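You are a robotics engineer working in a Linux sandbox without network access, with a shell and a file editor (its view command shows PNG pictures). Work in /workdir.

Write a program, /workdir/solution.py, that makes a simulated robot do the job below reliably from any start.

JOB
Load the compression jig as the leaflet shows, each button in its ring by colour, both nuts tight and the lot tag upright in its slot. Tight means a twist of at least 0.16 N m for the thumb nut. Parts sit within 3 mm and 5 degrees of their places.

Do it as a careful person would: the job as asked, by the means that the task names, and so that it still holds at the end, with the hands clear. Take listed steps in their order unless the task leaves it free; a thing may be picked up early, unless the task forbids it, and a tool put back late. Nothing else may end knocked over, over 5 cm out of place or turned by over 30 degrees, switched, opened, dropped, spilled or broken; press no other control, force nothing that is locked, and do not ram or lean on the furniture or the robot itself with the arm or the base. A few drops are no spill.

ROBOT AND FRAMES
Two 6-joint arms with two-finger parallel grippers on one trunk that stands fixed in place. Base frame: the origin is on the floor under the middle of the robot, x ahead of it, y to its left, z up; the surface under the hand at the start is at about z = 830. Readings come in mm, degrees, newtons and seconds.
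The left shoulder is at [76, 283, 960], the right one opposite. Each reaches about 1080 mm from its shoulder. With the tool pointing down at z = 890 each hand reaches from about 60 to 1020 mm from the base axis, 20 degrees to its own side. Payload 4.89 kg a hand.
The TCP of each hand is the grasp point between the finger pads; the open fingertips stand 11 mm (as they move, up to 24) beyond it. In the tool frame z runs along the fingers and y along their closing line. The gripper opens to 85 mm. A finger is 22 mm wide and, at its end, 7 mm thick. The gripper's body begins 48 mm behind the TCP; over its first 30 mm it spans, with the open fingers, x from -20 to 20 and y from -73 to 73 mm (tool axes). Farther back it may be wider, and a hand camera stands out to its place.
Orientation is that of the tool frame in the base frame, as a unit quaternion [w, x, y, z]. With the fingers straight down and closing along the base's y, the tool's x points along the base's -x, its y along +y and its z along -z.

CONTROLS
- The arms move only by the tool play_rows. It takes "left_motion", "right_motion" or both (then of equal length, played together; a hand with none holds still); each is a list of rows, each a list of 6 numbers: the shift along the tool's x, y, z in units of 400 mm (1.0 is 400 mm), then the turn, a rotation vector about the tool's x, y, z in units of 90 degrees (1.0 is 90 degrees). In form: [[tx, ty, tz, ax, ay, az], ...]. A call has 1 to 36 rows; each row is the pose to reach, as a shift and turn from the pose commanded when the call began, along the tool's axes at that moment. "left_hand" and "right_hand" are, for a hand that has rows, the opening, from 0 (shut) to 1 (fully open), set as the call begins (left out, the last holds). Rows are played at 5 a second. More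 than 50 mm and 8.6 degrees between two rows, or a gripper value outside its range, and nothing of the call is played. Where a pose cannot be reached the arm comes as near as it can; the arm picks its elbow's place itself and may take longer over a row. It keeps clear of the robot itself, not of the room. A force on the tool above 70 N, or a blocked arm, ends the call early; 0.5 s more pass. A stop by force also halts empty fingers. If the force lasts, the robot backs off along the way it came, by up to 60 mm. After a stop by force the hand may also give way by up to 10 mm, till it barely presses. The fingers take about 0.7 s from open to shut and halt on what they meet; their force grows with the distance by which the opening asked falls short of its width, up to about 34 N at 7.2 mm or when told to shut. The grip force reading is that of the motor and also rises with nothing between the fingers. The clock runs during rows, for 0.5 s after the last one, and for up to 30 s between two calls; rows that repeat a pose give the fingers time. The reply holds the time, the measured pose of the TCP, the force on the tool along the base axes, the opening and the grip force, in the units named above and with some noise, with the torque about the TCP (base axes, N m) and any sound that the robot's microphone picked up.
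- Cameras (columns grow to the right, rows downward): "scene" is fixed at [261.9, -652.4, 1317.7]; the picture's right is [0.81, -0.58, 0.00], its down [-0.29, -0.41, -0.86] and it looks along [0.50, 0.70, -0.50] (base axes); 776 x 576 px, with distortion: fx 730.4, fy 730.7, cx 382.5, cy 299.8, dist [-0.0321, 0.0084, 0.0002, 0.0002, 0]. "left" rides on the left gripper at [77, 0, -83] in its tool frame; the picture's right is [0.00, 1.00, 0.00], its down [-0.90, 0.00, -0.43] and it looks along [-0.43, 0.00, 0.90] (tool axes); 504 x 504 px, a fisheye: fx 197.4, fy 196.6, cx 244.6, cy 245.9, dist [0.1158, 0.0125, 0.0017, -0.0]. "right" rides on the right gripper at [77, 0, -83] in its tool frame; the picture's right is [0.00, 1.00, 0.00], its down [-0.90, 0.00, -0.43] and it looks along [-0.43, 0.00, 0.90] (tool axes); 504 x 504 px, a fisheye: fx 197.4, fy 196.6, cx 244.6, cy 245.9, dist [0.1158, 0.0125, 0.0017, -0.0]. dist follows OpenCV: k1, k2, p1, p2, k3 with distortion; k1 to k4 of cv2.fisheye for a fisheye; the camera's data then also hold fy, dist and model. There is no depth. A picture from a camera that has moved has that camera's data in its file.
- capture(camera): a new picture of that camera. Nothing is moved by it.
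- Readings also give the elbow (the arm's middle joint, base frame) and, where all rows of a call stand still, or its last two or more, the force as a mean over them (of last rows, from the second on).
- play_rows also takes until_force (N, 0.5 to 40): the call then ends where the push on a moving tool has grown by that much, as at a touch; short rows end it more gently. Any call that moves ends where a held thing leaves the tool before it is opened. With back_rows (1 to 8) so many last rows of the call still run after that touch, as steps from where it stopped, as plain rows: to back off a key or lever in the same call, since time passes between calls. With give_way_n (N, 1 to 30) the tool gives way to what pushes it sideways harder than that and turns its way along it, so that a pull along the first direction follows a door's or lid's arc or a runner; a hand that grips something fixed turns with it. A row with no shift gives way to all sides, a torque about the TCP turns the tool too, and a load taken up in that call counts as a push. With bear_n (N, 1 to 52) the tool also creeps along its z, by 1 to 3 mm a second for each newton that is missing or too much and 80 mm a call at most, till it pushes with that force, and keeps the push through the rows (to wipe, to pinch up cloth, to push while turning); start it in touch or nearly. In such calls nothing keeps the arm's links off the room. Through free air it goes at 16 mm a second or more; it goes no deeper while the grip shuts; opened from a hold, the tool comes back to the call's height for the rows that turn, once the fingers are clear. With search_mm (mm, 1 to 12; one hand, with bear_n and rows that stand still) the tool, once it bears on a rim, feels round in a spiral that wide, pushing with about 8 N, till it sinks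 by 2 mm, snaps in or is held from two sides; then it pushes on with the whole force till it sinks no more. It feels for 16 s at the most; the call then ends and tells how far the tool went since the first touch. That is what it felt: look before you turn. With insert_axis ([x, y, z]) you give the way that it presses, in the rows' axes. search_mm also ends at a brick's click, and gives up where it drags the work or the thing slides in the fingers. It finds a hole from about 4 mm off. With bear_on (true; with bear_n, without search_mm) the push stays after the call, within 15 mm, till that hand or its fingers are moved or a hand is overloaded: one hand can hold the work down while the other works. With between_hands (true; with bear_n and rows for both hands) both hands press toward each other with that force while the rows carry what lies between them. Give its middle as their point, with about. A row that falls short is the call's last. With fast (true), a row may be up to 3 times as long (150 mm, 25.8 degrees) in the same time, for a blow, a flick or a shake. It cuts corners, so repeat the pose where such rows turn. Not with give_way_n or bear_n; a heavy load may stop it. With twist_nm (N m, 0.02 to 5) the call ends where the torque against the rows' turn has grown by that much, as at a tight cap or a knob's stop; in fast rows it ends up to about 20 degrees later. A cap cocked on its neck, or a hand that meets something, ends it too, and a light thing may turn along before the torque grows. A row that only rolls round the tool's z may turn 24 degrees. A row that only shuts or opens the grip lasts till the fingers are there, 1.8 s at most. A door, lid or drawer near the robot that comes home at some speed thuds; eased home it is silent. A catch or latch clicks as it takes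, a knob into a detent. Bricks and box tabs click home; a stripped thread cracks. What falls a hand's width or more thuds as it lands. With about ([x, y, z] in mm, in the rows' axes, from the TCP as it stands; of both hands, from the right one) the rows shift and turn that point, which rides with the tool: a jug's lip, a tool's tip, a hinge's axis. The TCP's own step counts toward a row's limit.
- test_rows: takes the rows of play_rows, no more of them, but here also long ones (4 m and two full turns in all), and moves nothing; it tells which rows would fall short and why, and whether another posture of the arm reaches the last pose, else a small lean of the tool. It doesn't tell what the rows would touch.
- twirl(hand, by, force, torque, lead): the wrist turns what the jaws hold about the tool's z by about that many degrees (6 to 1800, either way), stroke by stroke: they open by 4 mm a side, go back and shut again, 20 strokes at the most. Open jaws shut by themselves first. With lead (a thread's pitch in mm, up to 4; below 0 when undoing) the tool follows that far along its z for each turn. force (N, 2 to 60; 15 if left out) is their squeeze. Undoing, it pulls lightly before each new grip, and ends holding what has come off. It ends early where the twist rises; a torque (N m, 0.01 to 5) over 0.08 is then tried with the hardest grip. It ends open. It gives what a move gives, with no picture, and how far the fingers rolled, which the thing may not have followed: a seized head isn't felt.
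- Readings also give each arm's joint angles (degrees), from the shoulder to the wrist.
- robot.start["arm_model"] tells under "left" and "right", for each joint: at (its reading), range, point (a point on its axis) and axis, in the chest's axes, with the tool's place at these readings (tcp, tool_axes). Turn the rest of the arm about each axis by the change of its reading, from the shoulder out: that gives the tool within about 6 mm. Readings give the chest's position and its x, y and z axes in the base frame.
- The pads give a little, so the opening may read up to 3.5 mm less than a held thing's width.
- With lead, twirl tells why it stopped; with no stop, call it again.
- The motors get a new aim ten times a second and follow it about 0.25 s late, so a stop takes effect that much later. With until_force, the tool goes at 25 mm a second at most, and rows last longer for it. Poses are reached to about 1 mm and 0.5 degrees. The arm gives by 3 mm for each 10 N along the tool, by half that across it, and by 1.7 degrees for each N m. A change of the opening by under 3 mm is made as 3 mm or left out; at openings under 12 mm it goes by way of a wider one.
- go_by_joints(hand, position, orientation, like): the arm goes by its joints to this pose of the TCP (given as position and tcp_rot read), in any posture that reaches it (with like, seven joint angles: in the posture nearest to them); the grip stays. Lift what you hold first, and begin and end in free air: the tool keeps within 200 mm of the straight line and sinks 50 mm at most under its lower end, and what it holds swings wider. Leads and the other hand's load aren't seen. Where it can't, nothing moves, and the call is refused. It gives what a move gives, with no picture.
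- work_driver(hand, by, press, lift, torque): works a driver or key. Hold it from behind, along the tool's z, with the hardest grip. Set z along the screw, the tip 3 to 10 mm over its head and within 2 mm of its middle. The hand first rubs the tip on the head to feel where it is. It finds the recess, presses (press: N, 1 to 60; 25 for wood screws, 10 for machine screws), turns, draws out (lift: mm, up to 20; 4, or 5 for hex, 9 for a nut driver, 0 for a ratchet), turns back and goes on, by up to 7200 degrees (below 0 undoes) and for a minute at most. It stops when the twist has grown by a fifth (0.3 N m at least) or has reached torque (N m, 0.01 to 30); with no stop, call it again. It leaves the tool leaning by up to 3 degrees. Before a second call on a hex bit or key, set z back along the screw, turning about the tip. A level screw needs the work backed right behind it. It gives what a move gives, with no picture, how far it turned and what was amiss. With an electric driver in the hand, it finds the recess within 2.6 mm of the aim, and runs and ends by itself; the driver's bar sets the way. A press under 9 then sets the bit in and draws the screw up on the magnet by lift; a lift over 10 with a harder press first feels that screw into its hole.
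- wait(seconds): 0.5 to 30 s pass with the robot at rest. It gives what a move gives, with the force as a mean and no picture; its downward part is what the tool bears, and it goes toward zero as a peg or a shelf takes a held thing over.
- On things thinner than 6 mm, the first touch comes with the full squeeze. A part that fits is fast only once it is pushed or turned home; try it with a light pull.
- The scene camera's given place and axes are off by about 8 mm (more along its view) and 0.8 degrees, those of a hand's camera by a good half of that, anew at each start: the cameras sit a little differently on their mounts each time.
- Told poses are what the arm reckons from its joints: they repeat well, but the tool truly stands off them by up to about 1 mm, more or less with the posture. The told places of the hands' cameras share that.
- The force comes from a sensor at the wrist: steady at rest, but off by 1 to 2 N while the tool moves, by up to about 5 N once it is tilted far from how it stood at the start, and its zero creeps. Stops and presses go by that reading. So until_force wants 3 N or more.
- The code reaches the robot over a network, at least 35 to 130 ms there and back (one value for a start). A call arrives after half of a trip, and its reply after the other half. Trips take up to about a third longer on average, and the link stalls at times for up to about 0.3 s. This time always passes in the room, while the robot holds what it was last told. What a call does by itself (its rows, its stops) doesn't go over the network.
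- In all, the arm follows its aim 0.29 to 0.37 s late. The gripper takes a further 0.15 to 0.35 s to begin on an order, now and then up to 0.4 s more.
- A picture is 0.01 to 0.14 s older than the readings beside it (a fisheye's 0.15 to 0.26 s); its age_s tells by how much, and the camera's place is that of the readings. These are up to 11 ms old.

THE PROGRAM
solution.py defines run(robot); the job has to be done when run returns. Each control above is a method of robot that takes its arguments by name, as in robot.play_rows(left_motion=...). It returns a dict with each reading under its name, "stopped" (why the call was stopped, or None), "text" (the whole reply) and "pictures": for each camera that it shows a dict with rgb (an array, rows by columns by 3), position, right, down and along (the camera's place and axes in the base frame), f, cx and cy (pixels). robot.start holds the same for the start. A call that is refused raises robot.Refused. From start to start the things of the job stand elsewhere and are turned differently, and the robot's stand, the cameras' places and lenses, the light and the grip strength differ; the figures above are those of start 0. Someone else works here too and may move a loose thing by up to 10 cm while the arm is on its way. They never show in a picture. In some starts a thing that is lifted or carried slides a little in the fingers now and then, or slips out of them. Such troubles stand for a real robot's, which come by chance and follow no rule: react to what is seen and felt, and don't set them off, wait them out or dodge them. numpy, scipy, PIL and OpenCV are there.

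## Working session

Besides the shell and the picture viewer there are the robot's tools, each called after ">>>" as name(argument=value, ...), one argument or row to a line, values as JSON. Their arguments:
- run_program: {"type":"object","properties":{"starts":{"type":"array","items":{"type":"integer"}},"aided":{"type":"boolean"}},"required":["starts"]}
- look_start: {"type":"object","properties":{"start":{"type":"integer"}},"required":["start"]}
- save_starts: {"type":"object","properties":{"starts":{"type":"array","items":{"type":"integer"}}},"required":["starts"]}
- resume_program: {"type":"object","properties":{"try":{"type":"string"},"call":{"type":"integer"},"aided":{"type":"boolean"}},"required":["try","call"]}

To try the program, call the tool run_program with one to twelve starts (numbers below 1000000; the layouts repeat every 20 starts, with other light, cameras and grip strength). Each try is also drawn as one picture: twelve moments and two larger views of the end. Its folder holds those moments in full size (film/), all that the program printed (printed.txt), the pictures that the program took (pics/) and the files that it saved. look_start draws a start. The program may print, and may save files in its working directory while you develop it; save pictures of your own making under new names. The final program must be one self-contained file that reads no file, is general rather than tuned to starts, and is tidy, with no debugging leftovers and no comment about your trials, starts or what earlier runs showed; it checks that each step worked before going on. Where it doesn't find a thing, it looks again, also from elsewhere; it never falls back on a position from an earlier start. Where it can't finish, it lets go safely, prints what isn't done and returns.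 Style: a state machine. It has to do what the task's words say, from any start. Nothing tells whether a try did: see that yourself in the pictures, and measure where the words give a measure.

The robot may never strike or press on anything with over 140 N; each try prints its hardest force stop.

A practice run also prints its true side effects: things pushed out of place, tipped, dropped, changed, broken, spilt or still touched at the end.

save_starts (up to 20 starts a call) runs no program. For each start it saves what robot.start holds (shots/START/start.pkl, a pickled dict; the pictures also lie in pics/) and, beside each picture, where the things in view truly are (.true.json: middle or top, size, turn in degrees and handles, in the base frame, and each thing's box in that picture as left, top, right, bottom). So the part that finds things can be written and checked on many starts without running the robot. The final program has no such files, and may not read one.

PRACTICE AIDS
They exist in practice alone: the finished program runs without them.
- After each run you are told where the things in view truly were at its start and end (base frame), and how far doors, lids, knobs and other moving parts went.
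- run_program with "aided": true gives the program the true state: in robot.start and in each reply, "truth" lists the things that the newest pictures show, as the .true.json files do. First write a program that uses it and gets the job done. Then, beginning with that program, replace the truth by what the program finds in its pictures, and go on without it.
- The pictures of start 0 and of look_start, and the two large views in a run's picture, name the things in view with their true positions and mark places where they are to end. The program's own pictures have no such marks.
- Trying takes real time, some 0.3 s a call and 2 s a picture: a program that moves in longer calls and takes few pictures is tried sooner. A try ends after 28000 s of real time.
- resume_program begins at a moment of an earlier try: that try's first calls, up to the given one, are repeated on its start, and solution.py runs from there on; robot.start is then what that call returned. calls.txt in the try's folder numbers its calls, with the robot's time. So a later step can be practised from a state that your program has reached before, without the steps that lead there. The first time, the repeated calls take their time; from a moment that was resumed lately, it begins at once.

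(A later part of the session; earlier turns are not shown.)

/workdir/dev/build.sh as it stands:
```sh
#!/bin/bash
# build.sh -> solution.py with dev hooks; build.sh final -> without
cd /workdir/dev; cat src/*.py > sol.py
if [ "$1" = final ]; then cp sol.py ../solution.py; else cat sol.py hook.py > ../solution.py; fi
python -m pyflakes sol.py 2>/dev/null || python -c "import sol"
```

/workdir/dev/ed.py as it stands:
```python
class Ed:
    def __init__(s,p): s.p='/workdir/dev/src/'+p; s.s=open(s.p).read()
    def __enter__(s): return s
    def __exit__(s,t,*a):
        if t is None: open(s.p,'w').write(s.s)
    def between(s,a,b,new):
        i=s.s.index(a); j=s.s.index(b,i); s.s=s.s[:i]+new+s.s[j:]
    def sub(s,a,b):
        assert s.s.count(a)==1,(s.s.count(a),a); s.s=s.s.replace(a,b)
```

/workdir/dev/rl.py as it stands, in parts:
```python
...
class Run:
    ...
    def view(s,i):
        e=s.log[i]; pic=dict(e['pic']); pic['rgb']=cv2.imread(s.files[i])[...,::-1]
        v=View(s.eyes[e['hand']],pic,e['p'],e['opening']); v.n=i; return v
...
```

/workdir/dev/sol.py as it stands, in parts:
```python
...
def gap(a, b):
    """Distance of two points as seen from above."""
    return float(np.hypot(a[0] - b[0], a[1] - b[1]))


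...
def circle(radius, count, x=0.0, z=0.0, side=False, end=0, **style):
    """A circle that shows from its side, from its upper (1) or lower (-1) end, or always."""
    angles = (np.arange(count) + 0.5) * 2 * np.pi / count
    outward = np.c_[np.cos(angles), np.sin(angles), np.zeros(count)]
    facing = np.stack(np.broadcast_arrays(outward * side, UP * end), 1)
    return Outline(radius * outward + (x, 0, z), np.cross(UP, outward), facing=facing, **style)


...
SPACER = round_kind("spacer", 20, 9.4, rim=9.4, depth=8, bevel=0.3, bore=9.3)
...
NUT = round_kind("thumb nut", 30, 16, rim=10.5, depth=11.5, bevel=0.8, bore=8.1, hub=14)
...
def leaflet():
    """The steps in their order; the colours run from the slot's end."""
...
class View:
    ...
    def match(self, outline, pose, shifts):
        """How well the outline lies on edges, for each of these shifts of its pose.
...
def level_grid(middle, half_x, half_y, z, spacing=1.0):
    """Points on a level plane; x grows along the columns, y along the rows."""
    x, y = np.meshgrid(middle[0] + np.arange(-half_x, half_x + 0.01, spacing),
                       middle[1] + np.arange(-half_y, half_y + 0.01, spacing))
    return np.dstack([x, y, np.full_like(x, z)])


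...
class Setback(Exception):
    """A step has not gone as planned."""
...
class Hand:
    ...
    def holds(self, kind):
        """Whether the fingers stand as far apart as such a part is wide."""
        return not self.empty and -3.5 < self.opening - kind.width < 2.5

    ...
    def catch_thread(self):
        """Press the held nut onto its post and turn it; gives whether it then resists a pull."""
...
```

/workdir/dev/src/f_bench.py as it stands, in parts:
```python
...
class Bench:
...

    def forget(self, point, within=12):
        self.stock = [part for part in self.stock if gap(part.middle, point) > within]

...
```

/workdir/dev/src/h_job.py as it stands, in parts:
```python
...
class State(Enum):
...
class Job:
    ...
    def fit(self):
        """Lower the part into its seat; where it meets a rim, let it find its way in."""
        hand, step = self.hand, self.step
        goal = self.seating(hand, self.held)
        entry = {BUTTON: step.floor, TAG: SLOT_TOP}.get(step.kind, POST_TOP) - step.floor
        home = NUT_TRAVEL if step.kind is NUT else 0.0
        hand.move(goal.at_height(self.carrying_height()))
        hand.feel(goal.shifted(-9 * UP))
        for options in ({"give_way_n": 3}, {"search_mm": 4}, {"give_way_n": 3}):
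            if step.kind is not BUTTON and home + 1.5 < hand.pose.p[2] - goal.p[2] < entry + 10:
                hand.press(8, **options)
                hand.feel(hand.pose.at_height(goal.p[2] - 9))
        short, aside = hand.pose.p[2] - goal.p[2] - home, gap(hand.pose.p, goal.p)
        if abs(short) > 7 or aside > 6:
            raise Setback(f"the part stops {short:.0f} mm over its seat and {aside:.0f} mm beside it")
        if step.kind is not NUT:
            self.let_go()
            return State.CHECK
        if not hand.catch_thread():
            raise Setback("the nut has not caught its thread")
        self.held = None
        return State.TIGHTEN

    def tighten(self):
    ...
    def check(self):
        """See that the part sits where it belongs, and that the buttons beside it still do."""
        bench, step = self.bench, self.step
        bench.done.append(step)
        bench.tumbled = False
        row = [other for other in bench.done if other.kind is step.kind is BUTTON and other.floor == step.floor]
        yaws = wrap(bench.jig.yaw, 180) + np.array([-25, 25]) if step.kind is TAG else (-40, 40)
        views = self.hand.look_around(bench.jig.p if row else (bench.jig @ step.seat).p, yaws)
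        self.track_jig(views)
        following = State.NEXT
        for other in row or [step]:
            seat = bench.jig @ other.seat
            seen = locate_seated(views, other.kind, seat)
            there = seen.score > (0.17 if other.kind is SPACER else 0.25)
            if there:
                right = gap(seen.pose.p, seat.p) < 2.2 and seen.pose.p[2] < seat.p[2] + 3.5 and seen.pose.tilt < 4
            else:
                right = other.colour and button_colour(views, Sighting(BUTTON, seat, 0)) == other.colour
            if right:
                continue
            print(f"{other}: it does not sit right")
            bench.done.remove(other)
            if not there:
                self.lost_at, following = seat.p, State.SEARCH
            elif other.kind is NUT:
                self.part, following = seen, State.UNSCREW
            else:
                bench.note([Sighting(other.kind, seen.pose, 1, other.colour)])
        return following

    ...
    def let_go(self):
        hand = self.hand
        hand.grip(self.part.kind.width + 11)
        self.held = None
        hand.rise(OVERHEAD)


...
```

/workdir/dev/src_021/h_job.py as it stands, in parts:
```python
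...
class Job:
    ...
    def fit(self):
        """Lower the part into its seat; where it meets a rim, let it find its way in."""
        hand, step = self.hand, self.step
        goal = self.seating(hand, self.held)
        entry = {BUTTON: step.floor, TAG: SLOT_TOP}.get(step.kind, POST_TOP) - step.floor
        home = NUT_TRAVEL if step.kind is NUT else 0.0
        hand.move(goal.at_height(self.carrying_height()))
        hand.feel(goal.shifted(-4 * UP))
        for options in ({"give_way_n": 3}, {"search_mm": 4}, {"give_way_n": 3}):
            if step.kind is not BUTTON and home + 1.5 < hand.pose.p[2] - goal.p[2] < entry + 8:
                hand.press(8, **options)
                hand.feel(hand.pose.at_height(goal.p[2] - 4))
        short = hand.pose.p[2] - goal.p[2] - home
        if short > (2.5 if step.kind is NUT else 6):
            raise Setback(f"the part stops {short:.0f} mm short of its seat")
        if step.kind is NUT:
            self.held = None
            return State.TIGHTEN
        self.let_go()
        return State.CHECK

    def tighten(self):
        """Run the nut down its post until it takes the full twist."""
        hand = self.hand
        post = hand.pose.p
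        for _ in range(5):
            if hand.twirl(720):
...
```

View /workdir/dev/a.png

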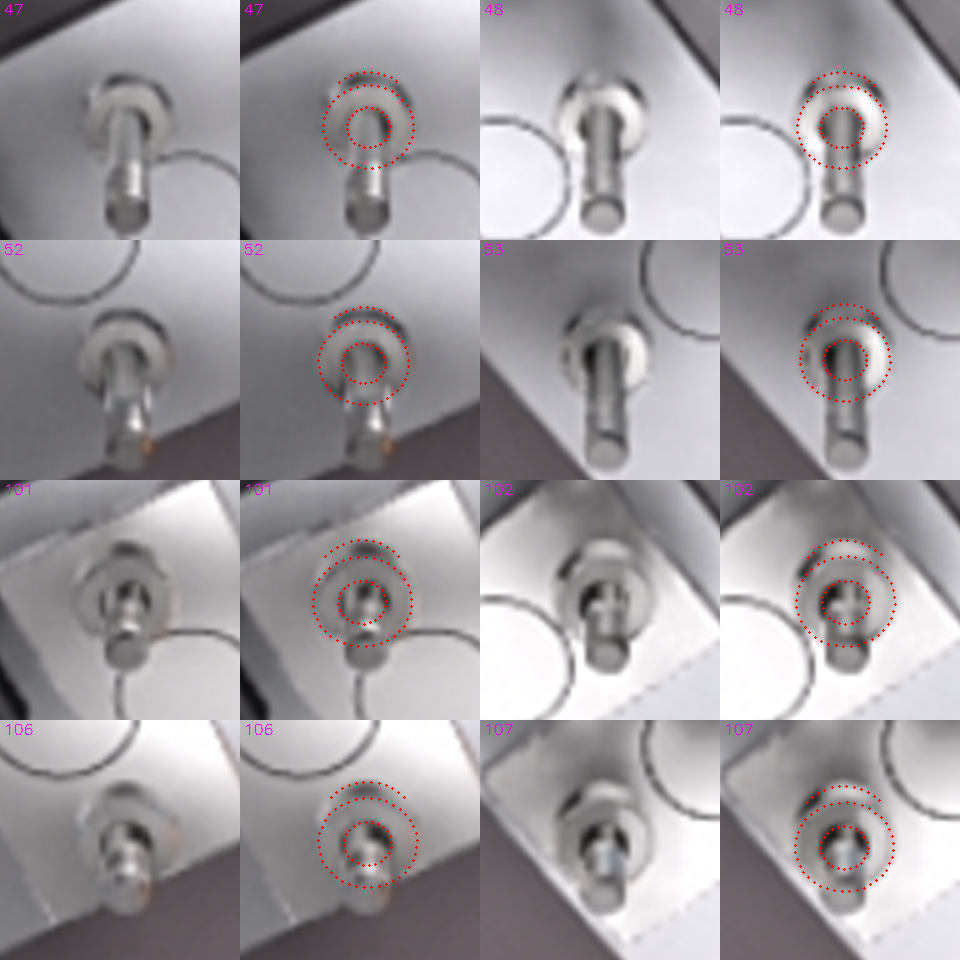

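```bash
cd /workdir/dev; cat > t12.py <<'E'
from rl import *
ST=leaflet(); C=[]
for d in sorted(glob.glob('/workdir/runs/02[01]*')+glob.glob('/workdir/runs/037*')+glob.glob('/workdir/runs/018*')):
    r=Run(d); G={}
    for i,e in enumerate(r.log):
        if e['state']=='check': G.setdefault(e['step'],[]).append(i)
    for st,ii in G.items():
        if st in(2,8): L=[(ST[st-2],1),(ST[st-1],1)]
        elif st in(0,1,6,7): L=[(ST[st],2)]
        elif st==5: L=[(ST[6],0),(ST[7],0)]
        else: continue
        if r.start==41 and st==2: continue
        V=[r.view(i) for i in ii[:2]]
        C+=[(V,r.jig@s.seat,o) for s,o in L]
    ii=[i for i,e in enumerate(r.log) if e['state']=='survey' and e['p'][2]<1000 and gap(e['p'],r.jig.p)<70][:2]
    C+=[([r.view(i) for i in ii],r.jig@s.seat,0) for s in ST[:2]*bool(ii)]
O={'full':SPACER.outline,'nobore':circle(9.7,40)+circle(9.7,40,z=-9.1,side=True),'near':circle(9.7,40,side=True)+circle(9.7,40,z=-9.1,side=True),'mix':circle(9.7,40,side=True)+circle(9.7,40,weight=.4)+circle(9.7,40,z=-9.1,side=True)}
sh=level_grid((0,0),1.5,1.5,0,.5).reshape(-1,3)
for n,o in O.items():
    S={0:[],1:[],2:[]}
    for V,seat,k in C: S[k].append((sum(v.match(o,seat,sh) for v in V)/len(V)).max())
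    print(n,'neg',np.sort(S[0])[::-1][:5],'pos',np.sort(S[1])[:5],'centred',np.sort(S[2]),len(S[0]),len(S[1]))
E
python t12.py
```

```text
full neg [0.22 0.19 0.19 0.19 0.19] pos [0.24 0.31 0.32 0.33 0.33] centred [0.27 0.29 0.29 0.32] 48 48
nobore neg [0.28 0.25 0.24 0.23 0.22] pos [0.24 0.28 0.31 0.31 0.32] centred [0.27 0.33 0.34 0.36] 48 48
near neg [0.43 0.38 0.36 0.3  0.3 ] pos [0.14 0.15 0.18 0.2  0.26] centred [0.42 0.44 0.47 0.56] 48 48
mix neg [0.3  0.28 0.28 0.26 0.25] pos [0.28 0.34 0.37 0.38 0.38] centred [0.35 0.36 0.38 0.43] 48 48
```

```bash
cd /workdir/dev; python - <<'E'
from ed import Ed
with Ed('h_job.py') as e:
    e.sub('''        if abs(short) > 7 or aside > 6:''','''        if abs(short) > 7 or aside > 5:''')
    e.sub('''        if step.kind is not NUT:
            self.let_go()
            return State.CHECK
        if not hand.catch_thread():
            raise Setback("the nut has not caught its thread")
        self.held = None
        return State.TIGHTEN
''','''        if step.kind is NUT:
            if not hand.catch_thread():
                raise Setback("the nut has not caught its thread")
            self.held = None
            return State.TIGHTEN
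        felt = step.kind is SPACER and hand.holds(SPACER)  # it gets down here only with the post in its bore
        self.let_go()
        if felt:
            self.bench.complete(step)
        return State.NEXT if felt else State.CHECK
''')
    e.sub('''        bench.done.append(step)
        bench.tumbled = False
''','''        bench.complete(step)
''')
    e.sub("(0.17 if other.kind is SPACER","(0.19 if other.kind is SPACER")
with Ed('f_bench.py') as e:
    e.sub('''    def forget(self''','''    def complete(self, step):
        self.done.append(step)
        self.tumbled = False

    def forget(self''')
E
./build.sh; cp -r src src_039
```

```text
(no output)
```

>>> run_program(
  starts=[49,50,51,54,56,57],
  aided=true,
)

```text
start 49: the program ran to its end; ended at 1078 s after 342 calls; force stops 0; side effects: none; picture: runs/039_start49/film.png
truly, at the start (base frame, mm): compression jig middle [728.0, 83.0, 865.0], turned -88.0 degrees; steel spacer middle [616.0, 189.0, 835.0], turned -77.0 degrees; steel spacer middle [630.0, 108.0, 835.0], turned -55.0 degrees; test button middle [774.0, 338.0, 844.0], turned 127.0 degrees; test button middle [720.0, 340.0, 844.0], turned -94.0 degrees; test button middle [559.0, 385.0, 836.0], turned -133.0 degrees; platen middle [604.0, -126.0, 850.0], turned -90.0 degrees; steel spacer middle [818.0, 284.0, 835.0], turned -96.0 degrees; steel spacer middle [475.0, 157.0, 835.0], turned -145.0 degrees; test button middle [698.0, 275.0, 844.0], turned -90.0 degrees; test button middle [774.0, 277.0, 844.0], turned -176.0 degrees; test button middle [670.0, 537.0, 836.0], turned -16.0 degrees; platen middle [692.0, -125.0, 850.0], turned -90.0 degrees; lot tag middle [701.0, -250.0, 859.0],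 turned 0.0 degrees; thumb nut middle [481.0, -170.0, 838.0], turned -95.0 degrees; thumb nut middle [742.0, -343.0, 838.0], turned 30.0 degrees
truly, at the end (base frame, mm): compression jig middle [728.0, 83.0, 865.0], turned -88.0 degrees; steel spacer middle [726.0, 149.0, 873.0], turned 167.0 degrees; steel spacer middle [731.0, 17.0, 873.0], turned -163.0 degrees; test button middle [728.0, 83.0, 854.0], turned 178.0 degrees; test button middle [729.0, 47.0, 854.0], turned 129.0 degrees; platen middle [728.0, 83.0, 885.0], turned -88.0 degrees; steel spacer middle [726.0, 149.0, 853.0], turned 176.0 degrees; steel spacer middle [731.0, 18.0, 853.0], turned 77.0 degrees; test button middle [727.0, 119.0, 875.0], turned -168.0 degrees; test button middle [729.0, 83.0, 875.0], turned 176.0 degrees; test button middle [729.0, 47.0, 875.0], turned -84.0 degrees; platen middle [729.0, 83.0, 864.0], turned -88.0 degrees; lot tag middle [680.0, 144.0, 869.0], turned -88.0 degrees; thumb nut middle [725.0, 149.0, 898.0], turned -155.0 degrees; thumb nut middle [730.0, 17.0, 898.0], turned 11.0 degrees; parts board middle [690.0, 340.0, 834.0], turned -90.0 degrees

start 50: the program ran to its end; ended at 1428 s after 492 calls; force stops 0; side effects: none; picture: runs/039_start50/film.png
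truly, at the start (base frame, mm): compression jig middle [780.0, 100.0, 865.0], turned -90.0 degrees; steel spacer middle [844.0, 234.0, 843.0], turned -99.0 degrees; steel spacer middle [873.0, 48.0, 835.0], turned -77.0 degrees; test button middle [864.0, 350.0, 844.0], turned -179.0 degrees; test button middle [751.0, 395.0, 844.0], turned 75.0 degrees; test button middle [688.0, 442.0, 841.0], turned 148.0 degrees; platen middle [722.0, -117.0, 850.0], turned -92.0 degrees; steel spacer middle [700.0, 207.0, 835.0], turned 2.0 degrees; steel spacer middle [624.0, 102.0, 835.0], turned 44.0 degrees; test button middle [799.0, 224.0, 842.0], turned 30.0 degrees; test button middle [892.0, 275.0, 842.0], turned 49.0 degrees; test button middle [858.0, 483.0, 836.0], turned -153.0 degrees; platen middle [810.0, -121.0, 850.0], turned -92.0 degrees; lot tag middle [813.0, -246.0, 859.0], turned -2.0 degrees; thumb nut middle [591.0, -263.0, 838.0], turned -63.0 degrees; thumb nut middle [873.0, -326.0, 838.0], turned 123.0 degrees
truly, at the end (base frame, mm): compression jig middle [780.0, 100.0, 865.0], turned -90.0 degrees; steel spacer middle [780.0, 34.0, 873.0], turned 3.0 degrees; platen middle [780.0, 100.0, 885.0], turned -90.0 degrees; steel spacer middle [780.0, 35.0, 853.0], turned 32.0 degrees; platen middle [780.0, 100.0, 864.0], turned -90.0 degrees; lot tag middle [733.0, 162.0, 869.0], turned -90.0 degrees; thumb nut middle [780.0, 166.0, 898.0], turned -34.0 degrees; thumb nut middle [780.0, 34.0, 898.0], turned 117.0 degrees; parts board middle [790.0, 340.0, 834.0], turned -90.0 degrees
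spacer at -66 mm, 20 mm over the base: stopped in row 7 (left hand): the held thing left the tool; the commanded pose is now the measured one
lot tag at -62 mm, 0 mm over the base: it does not sit right
lot tag at -62 mm, 0 mm over the base: it does not sit right
lot tag at -62 mm, 0 mm over the base: something is in the way of the fingers

start 51: the program ran to its end; ended at 1191 s after 376 calls; force stops 0; side effects: none; picture: runs/039_start51/film.png
truly, at the start (base frame, mm): compression jig middle [626.0, 73.0, 865.0], turned -179.0 degrees; steel spacer middle [697.0, 362.0, 835.0], turned -23.0 degrees; steel spacer middle [707.0, 158.0, 835.0], turned -104.0 degrees; test button middle [699.0, 265.0, 836.0], turned 68.0 degrees; test button middle [567.0, 267.0, 844.0], turned 120.0 degrees; test button middle [530.0, 462.0, 836.0], turned -44.0 degrees; platen middle [567.0, -198.0, 850.0], turned -88.0 degrees; steel spacer middle [473.0, 330.0, 843.0], turned 14.0 degrees; steel spacer middle [385.0, 97.0, 835.0], turned -137.0 degrees; test button middle [567.0, 220.0, 844.0], turned -89.0 degrees; test button middle [623.0, 220.0, 844.0], turned -89.0 degrees; test button middle [624.0, 487.0, 836.0], turned -116.0 degrees; platen middle [655.0, -195.0, 850.0], turned -88.0 degrees; lot tag middle [668.0, -319.0, 859.0], turned 2.0 degrees; thumb nut middle [465.0, -268.0, 838.0], turned 34.0 degrees; thumb nut middle [676.0, -425.0, 838.0], turned 122.0 degrees
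truly, at the end (base frame, mm): compression jig middle [626.0, 73.0, 865.0], turned -179.0 degrees; steel spacer middle [560.0, 72.0, 853.0], turned -3.0 degrees; steel spacer middle [692.0, 74.0, 853.0], turned -65.0 degrees; test button middle [663.0, 73.0, 854.0], turned 38.0 degrees; test button middle [625.0, 74.0, 854.0], turned 70.0 degrees; test button middle [591.0, 73.0, 854.0], turned -13.0 degrees; platen middle [626.0, 73.0, 864.0], turned 1.0 degrees; steel spacer middle [560.0, 72.0, 873.0], turned 105.0 degrees; steel spacer middle [692.0, 74.0, 873.0], turned -177.0 degrees; test button middle [663.0, 73.0, 875.0], turned -89.0 degrees; test button middle [627.0, 73.0, 875.0], turned -99.0 degrees; test button middle [590.0, 73.0, 875.0], turned -116.0 degrees; platen middle [626.0, 73.0, 885.0], turned 1.0 degrees; lot tag middle [687.0, 120.0, 869.0], turned 1.0 degrees; thumb nut middle [692.0, 74.0, 898.0], turned -21.0 degrees; thumb nut middle [560.0, 72.0, 898.0], turned 92.0 degrees
spacer at -66 mm, 0 mm over the base: the fingers are empty

start 54: the program ran to its end; ended at 1300 s after 443 calls; force stops 0; side effects: none; picture: runs/039_start54/film.png
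truly, at the start (base frame, mm): compression jig middle [780.0, 0.0, 865.0], turned -90.0 degrees; steel spacer middle [871.0, 18.0, 835.0], turned -82.0 degrees; steel spacer middle [548.0, 79.0, 835.0], turned -80.0 degrees; test button middle [914.0, 242.0, 836.0], turned -167.0 degrees; test button middle [792.0, 228.0, 844.0], turned -89.0 degrees; test button middle [698.0, 391.0, 836.0], turned 9.0 degrees; platen middle [761.0, -239.0, 850.0], turned -89.0 degrees; steel spacer middle [592.0, 104.0, 835.0], turned -45.0 degrees; steel spacer middle [864.0, -51.0, 835.0], turned 102.0 degrees; test button middle [771.0, 123.0, 844.0], turned -79.0 degrees; test button middle [860.0, 201.0, 844.0], turned 23.0 degrees; test button middle [925.0, 346.0, 836.0], turned 25.0 degrees; platen middle [849.0, -237.0, 850.0], turned -89.0 degrees; lot tag middle [859.0, -362.0, 859.0], turned 1.0 degrees; thumb nut middle [595.0, -139.0, 838.0], turned -3.0 degrees; thumb nut middle [711.0, -365.0, 846.0], turned -111.0 degrees
truly, at the end (base frame, mm): compression jig middle [780.0, 0.0, 865.0], turned -90.0 degrees; steel spacer middle [780.0, 66.0, 873.0], turned 8.0 degrees; steel spacer middle [780.0, -66.0, 873.0], turned -21.0 degrees; test button middle [780.0, 0.0, 854.0], turned 150.0 degrees; test button middle [780.0, -37.0, 854.0], turned -31.0 degrees; platen middle [780.0, 0.0, 885.0], turned 90.0 degrees; steel spacer middle [780.0, 66.0, 853.0], turned 165.0 degrees; steel spacer middle [780.0, -65.0, 853.0], turned 13.0 degrees; test button middle [781.0, 36.0, 875.0], turned -31.0 degrees; test button middle [781.0, 0.0, 875.0], turned 113.0 degrees; test button middle [780.0, -36.0, 875.0], turned 174.0 degrees; platen middle [780.0, 0.0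, 864.0], turned -90.0 degrees; lot tag middle [735.0, 62.0, 869.0], turned 90.0 degrees; thumb nut middle [780.0, -66.0, 898.0], turned -58.0 degrees; thumb nut middle [780.0, 66.0, 898.0], turned 168.0 degrees

start 56: the program ran to its end; ended at 961 s after 375 calls; force stops 0; side effects: none; picture: runs/039_start56/film.png
truly, at the start (base frame, mm): compression jig middle [680.0, 100.0, 865.0], turned -90.0 degrees; steel spacer middle [658.0, 224.0, 839.0], turned 38.0 degrees; steel spacer middle [684.0, 512.0, 835.0], turned -94.0 degrees; test button middle [760.0, 326.0, 844.0], turned -146.0 degrees; test button middle [663.0, 353.0, 844.0], turned 109.0 degrees; test button middle [618.0, 457.0, 841.0], turned 103.0 degrees; platen middle [664.0, -116.0, 850.0], turned -89.0 degrees; steel spacer middle [543.0, 442.0, 835.0], turned -95.0 degrees; steel spacer middle [818.0, 527.0, 835.0], turned -32.0 degrees; test button middle [697.0, 294.0, 844.0], turned 105.0 degrees; test button middle [754.0, 275.0, 844.0], turned -90.0 degrees; test button middle [776.0, 418.0, 844.0], turned 5.0 degrees; platen middle [752.0, -115.0, 850.0], turned -89.0 degrees; lot tag middle [762.0, -240.0, 859.0], turned 1.0 degrees; thumb nut middle [685.0, -359.0, 838.0], turned 37.0 degrees; thumb nut middle [753.0, -331.0, 838.0], turned -95.0 degrees
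truly, at the end (base frame, mm): compression jig middle [680.0, 100.0, 865.0], turned -90.0 degrees; steel spacer middle [659.0, 223.0, 840.0], turned 33.0 degrees; steel spacer middle [681.0, 166.0, 853.0], turned 16.0 degrees; platen middle [680.0, 100.0, 864.0], turned 90.0 degrees; steel spacer middle [680.0, 34.0, 853.0], turned 14.0 degrees; steel spacer middle [680.0, 166.0, 873.0], turned 77.0 degrees; test button middle [700.0, 291.0, 844.0], turned 103.0 degrees; test button middle [756.0, 270.0, 844.0], turned -92.0 degrees; test button middle [783.0, 412.0, 844.0], turned 3.0 degrees; platen middle [752.0, -115.0, 850.0], turned -89.0 degrees; lot tag middle [762.0, -240.0, 859.0], turned 1.0 degrees; thumb nut middle [685.0, -359.0, 838.0], turned 37.0 degrees; thumb nut middle [753.0, -331.0, 838.0], turned -95.0 degrees; parts board middle [694.0, 337.0, 834.0], turned -92.0 degrees; parts board middle [700.0, -141.0, 840.0], turned -89.0 degrees
blue button at +36 mm, 0 mm over the base: the fingers are empty
spacer at +66 mm, 20 mm over the base: giving up at SEARCH
Not done: spacer at +66 mm, 20 mm over the base
Not done: red button at -36 mm, 20 mm over the base
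Not done: yellow button at +0 mm, 20 mm over the base
Not done: green button at +36 mm, 20 mm over the base
Not done: platen at +0 mm, 33 mm over the base
Not done: thumb nut at -66 mm, 41 mm over the base
Not done: thumb nut at +66 mm, 41 mm over the base
Not done: lot tag at -62 mm, 0 mm over the base

start 57: the program ran to its end; ended at 1393 s after 453 calls; force stops 0; side effects: none; picture: runs/039_start57/film.png
truly, at the start (base frame, mm): compression jig middle [688.0, 70.0, 865.0], turned 172.0 degrees; steel spacer middle [737.0, 458.0, 835.0], turned -154.0 degrees; steel spacer middle [558.0, 427.0, 835.0], turned 161.0 degrees; test button middle [837.0, 330.0, 836.0], turned -163.0 degrees; test button middle [727.0, 294.0, 844.0], turned -18.0 degrees; test button middle [605.0, 442.0, 836.0], turned 89.0 degrees; platen middle [580.0, -171.0, 850.0], turned -114.0 degrees; steel spacer middle [550.0, 169.0, 835.0], turned 145.0 degrees; steel spacer middle [796.0, 174.0, 835.0], turned -70.0 degrees; test button middle [698.0, 225.0, 844.0], turned -90.0 degrees; test button middle [745.0, 173.0, 842.0], turned 2.0 degrees; test button middle [743.0, 373.0, 844.0], turned 4.0 degrees; platen middle [660.0, -208.0, 850.0], turned -114.0 degrees; lot tag middle [616.0, -325.0, 859.0], turned -24.0 degrees; thumb nut middle [484.0, -223.0, 842.0], turned -18.0 degrees; thumb nut middle [639.0, -431.0, 838.0], turned -7.0 degrees
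truly, at the end (base frame, mm): compression jig middle [688.0, 70.0, 865.0], turned 172.0 degrees; steel spacer middle [623.0, 79.0, 873.0], turned -148.0 degrees; steel spacer middle [754.0, 60.0, 873.0], turned -168.0 degrees; test button middle [724.0, 65.0, 854.0], turned 139.0 degrees; test button middle [689.0, 70.0, 854.0], turned -46.0 degrees; test button middle [653.0, 76.0, 854.0], turned 91.0 degrees; platen middle [687.0, 70.0, 885.0], turned 172.0 degrees; steel spacer middle [623.0, 79.0, 853.0], turned 107.0 degrees; test button middle [724.0, 65.0, 875.0], turned -82.0 degrees; test button middle [688.0, 71.0, 875.0], turned 45.0 degrees; test button middle [652.0, 76.0, 875.0], turned 86.0 degrees; platen middle [688.0, 70.0, 864.0], turned 172.0 degrees; lot tag middle [757.0, 107.0, 869.0], turned -8.0 degrees; thumb nut middle [623.0, 79.0, 898.0], turned -60.0 degrees; thumb nut middle [753.0, 61.0, 898.0], turned -26.0 degrees; parts board middle [602.0, -210.0, 840.0], turned -114.0 degrees
spacer at +66 mm, 0 mm over the base: the fingers are empty
platen at +0 mm, 12 mm over the base: the jig is not to be seen
platen at +0 mm, 12 mm over the base: the jig is not to be seen
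platen at +0 mm, 12 mm over the base: the jig is not to be seen
lot tag at -62 mm, 0 mm over the base: the part stops 8 mm over its seat and 1 mm beside it
```

```bash
cd /workdir; ls; wc -l dev/src/*.py; cat dev/tr.sh
```

```text
dev
pics
runs
shots
solution.py
start0
  119 dev/src/a_geometry.py
  142 dev/src/b_models.py
  234 dev/src/c_vision.py
  109 dev/src/d_find.py
  210 dev/src/e_round.py
  168 dev/src/f_bench.py
  173 dev/src/g_hand.py
  457 dev/src/h_job.py
 1612 total
#!/bin/bash
# tr.sh run : compact trace
for d in /workdir/runs/$1*; do echo "### $(basename $d) calls $(grep -c . $d/calls.txt) $(tail -1 $d/trace.txt | cut -c1-40)"; grep "^==\|^!!" $d/trace.txt | awk '/^!!/{printf "{%s} ", substr($0,12,70); next} $2=="NEXT"{printf "| "; next} {printf "%s ", substr($2,1,1) tolower(substr($2,2,2))} END{print ""}' | sed 's/Fin Pic Car Fit Che/ok/g; s/Fin Pic Car Fit Tig Che/ok/g'; grep -v "^$" $d/printed.txt | grep "Not done\|sit right\|giving\|Error\|line \|While" | tail -6 | cut -c1-150; done
```

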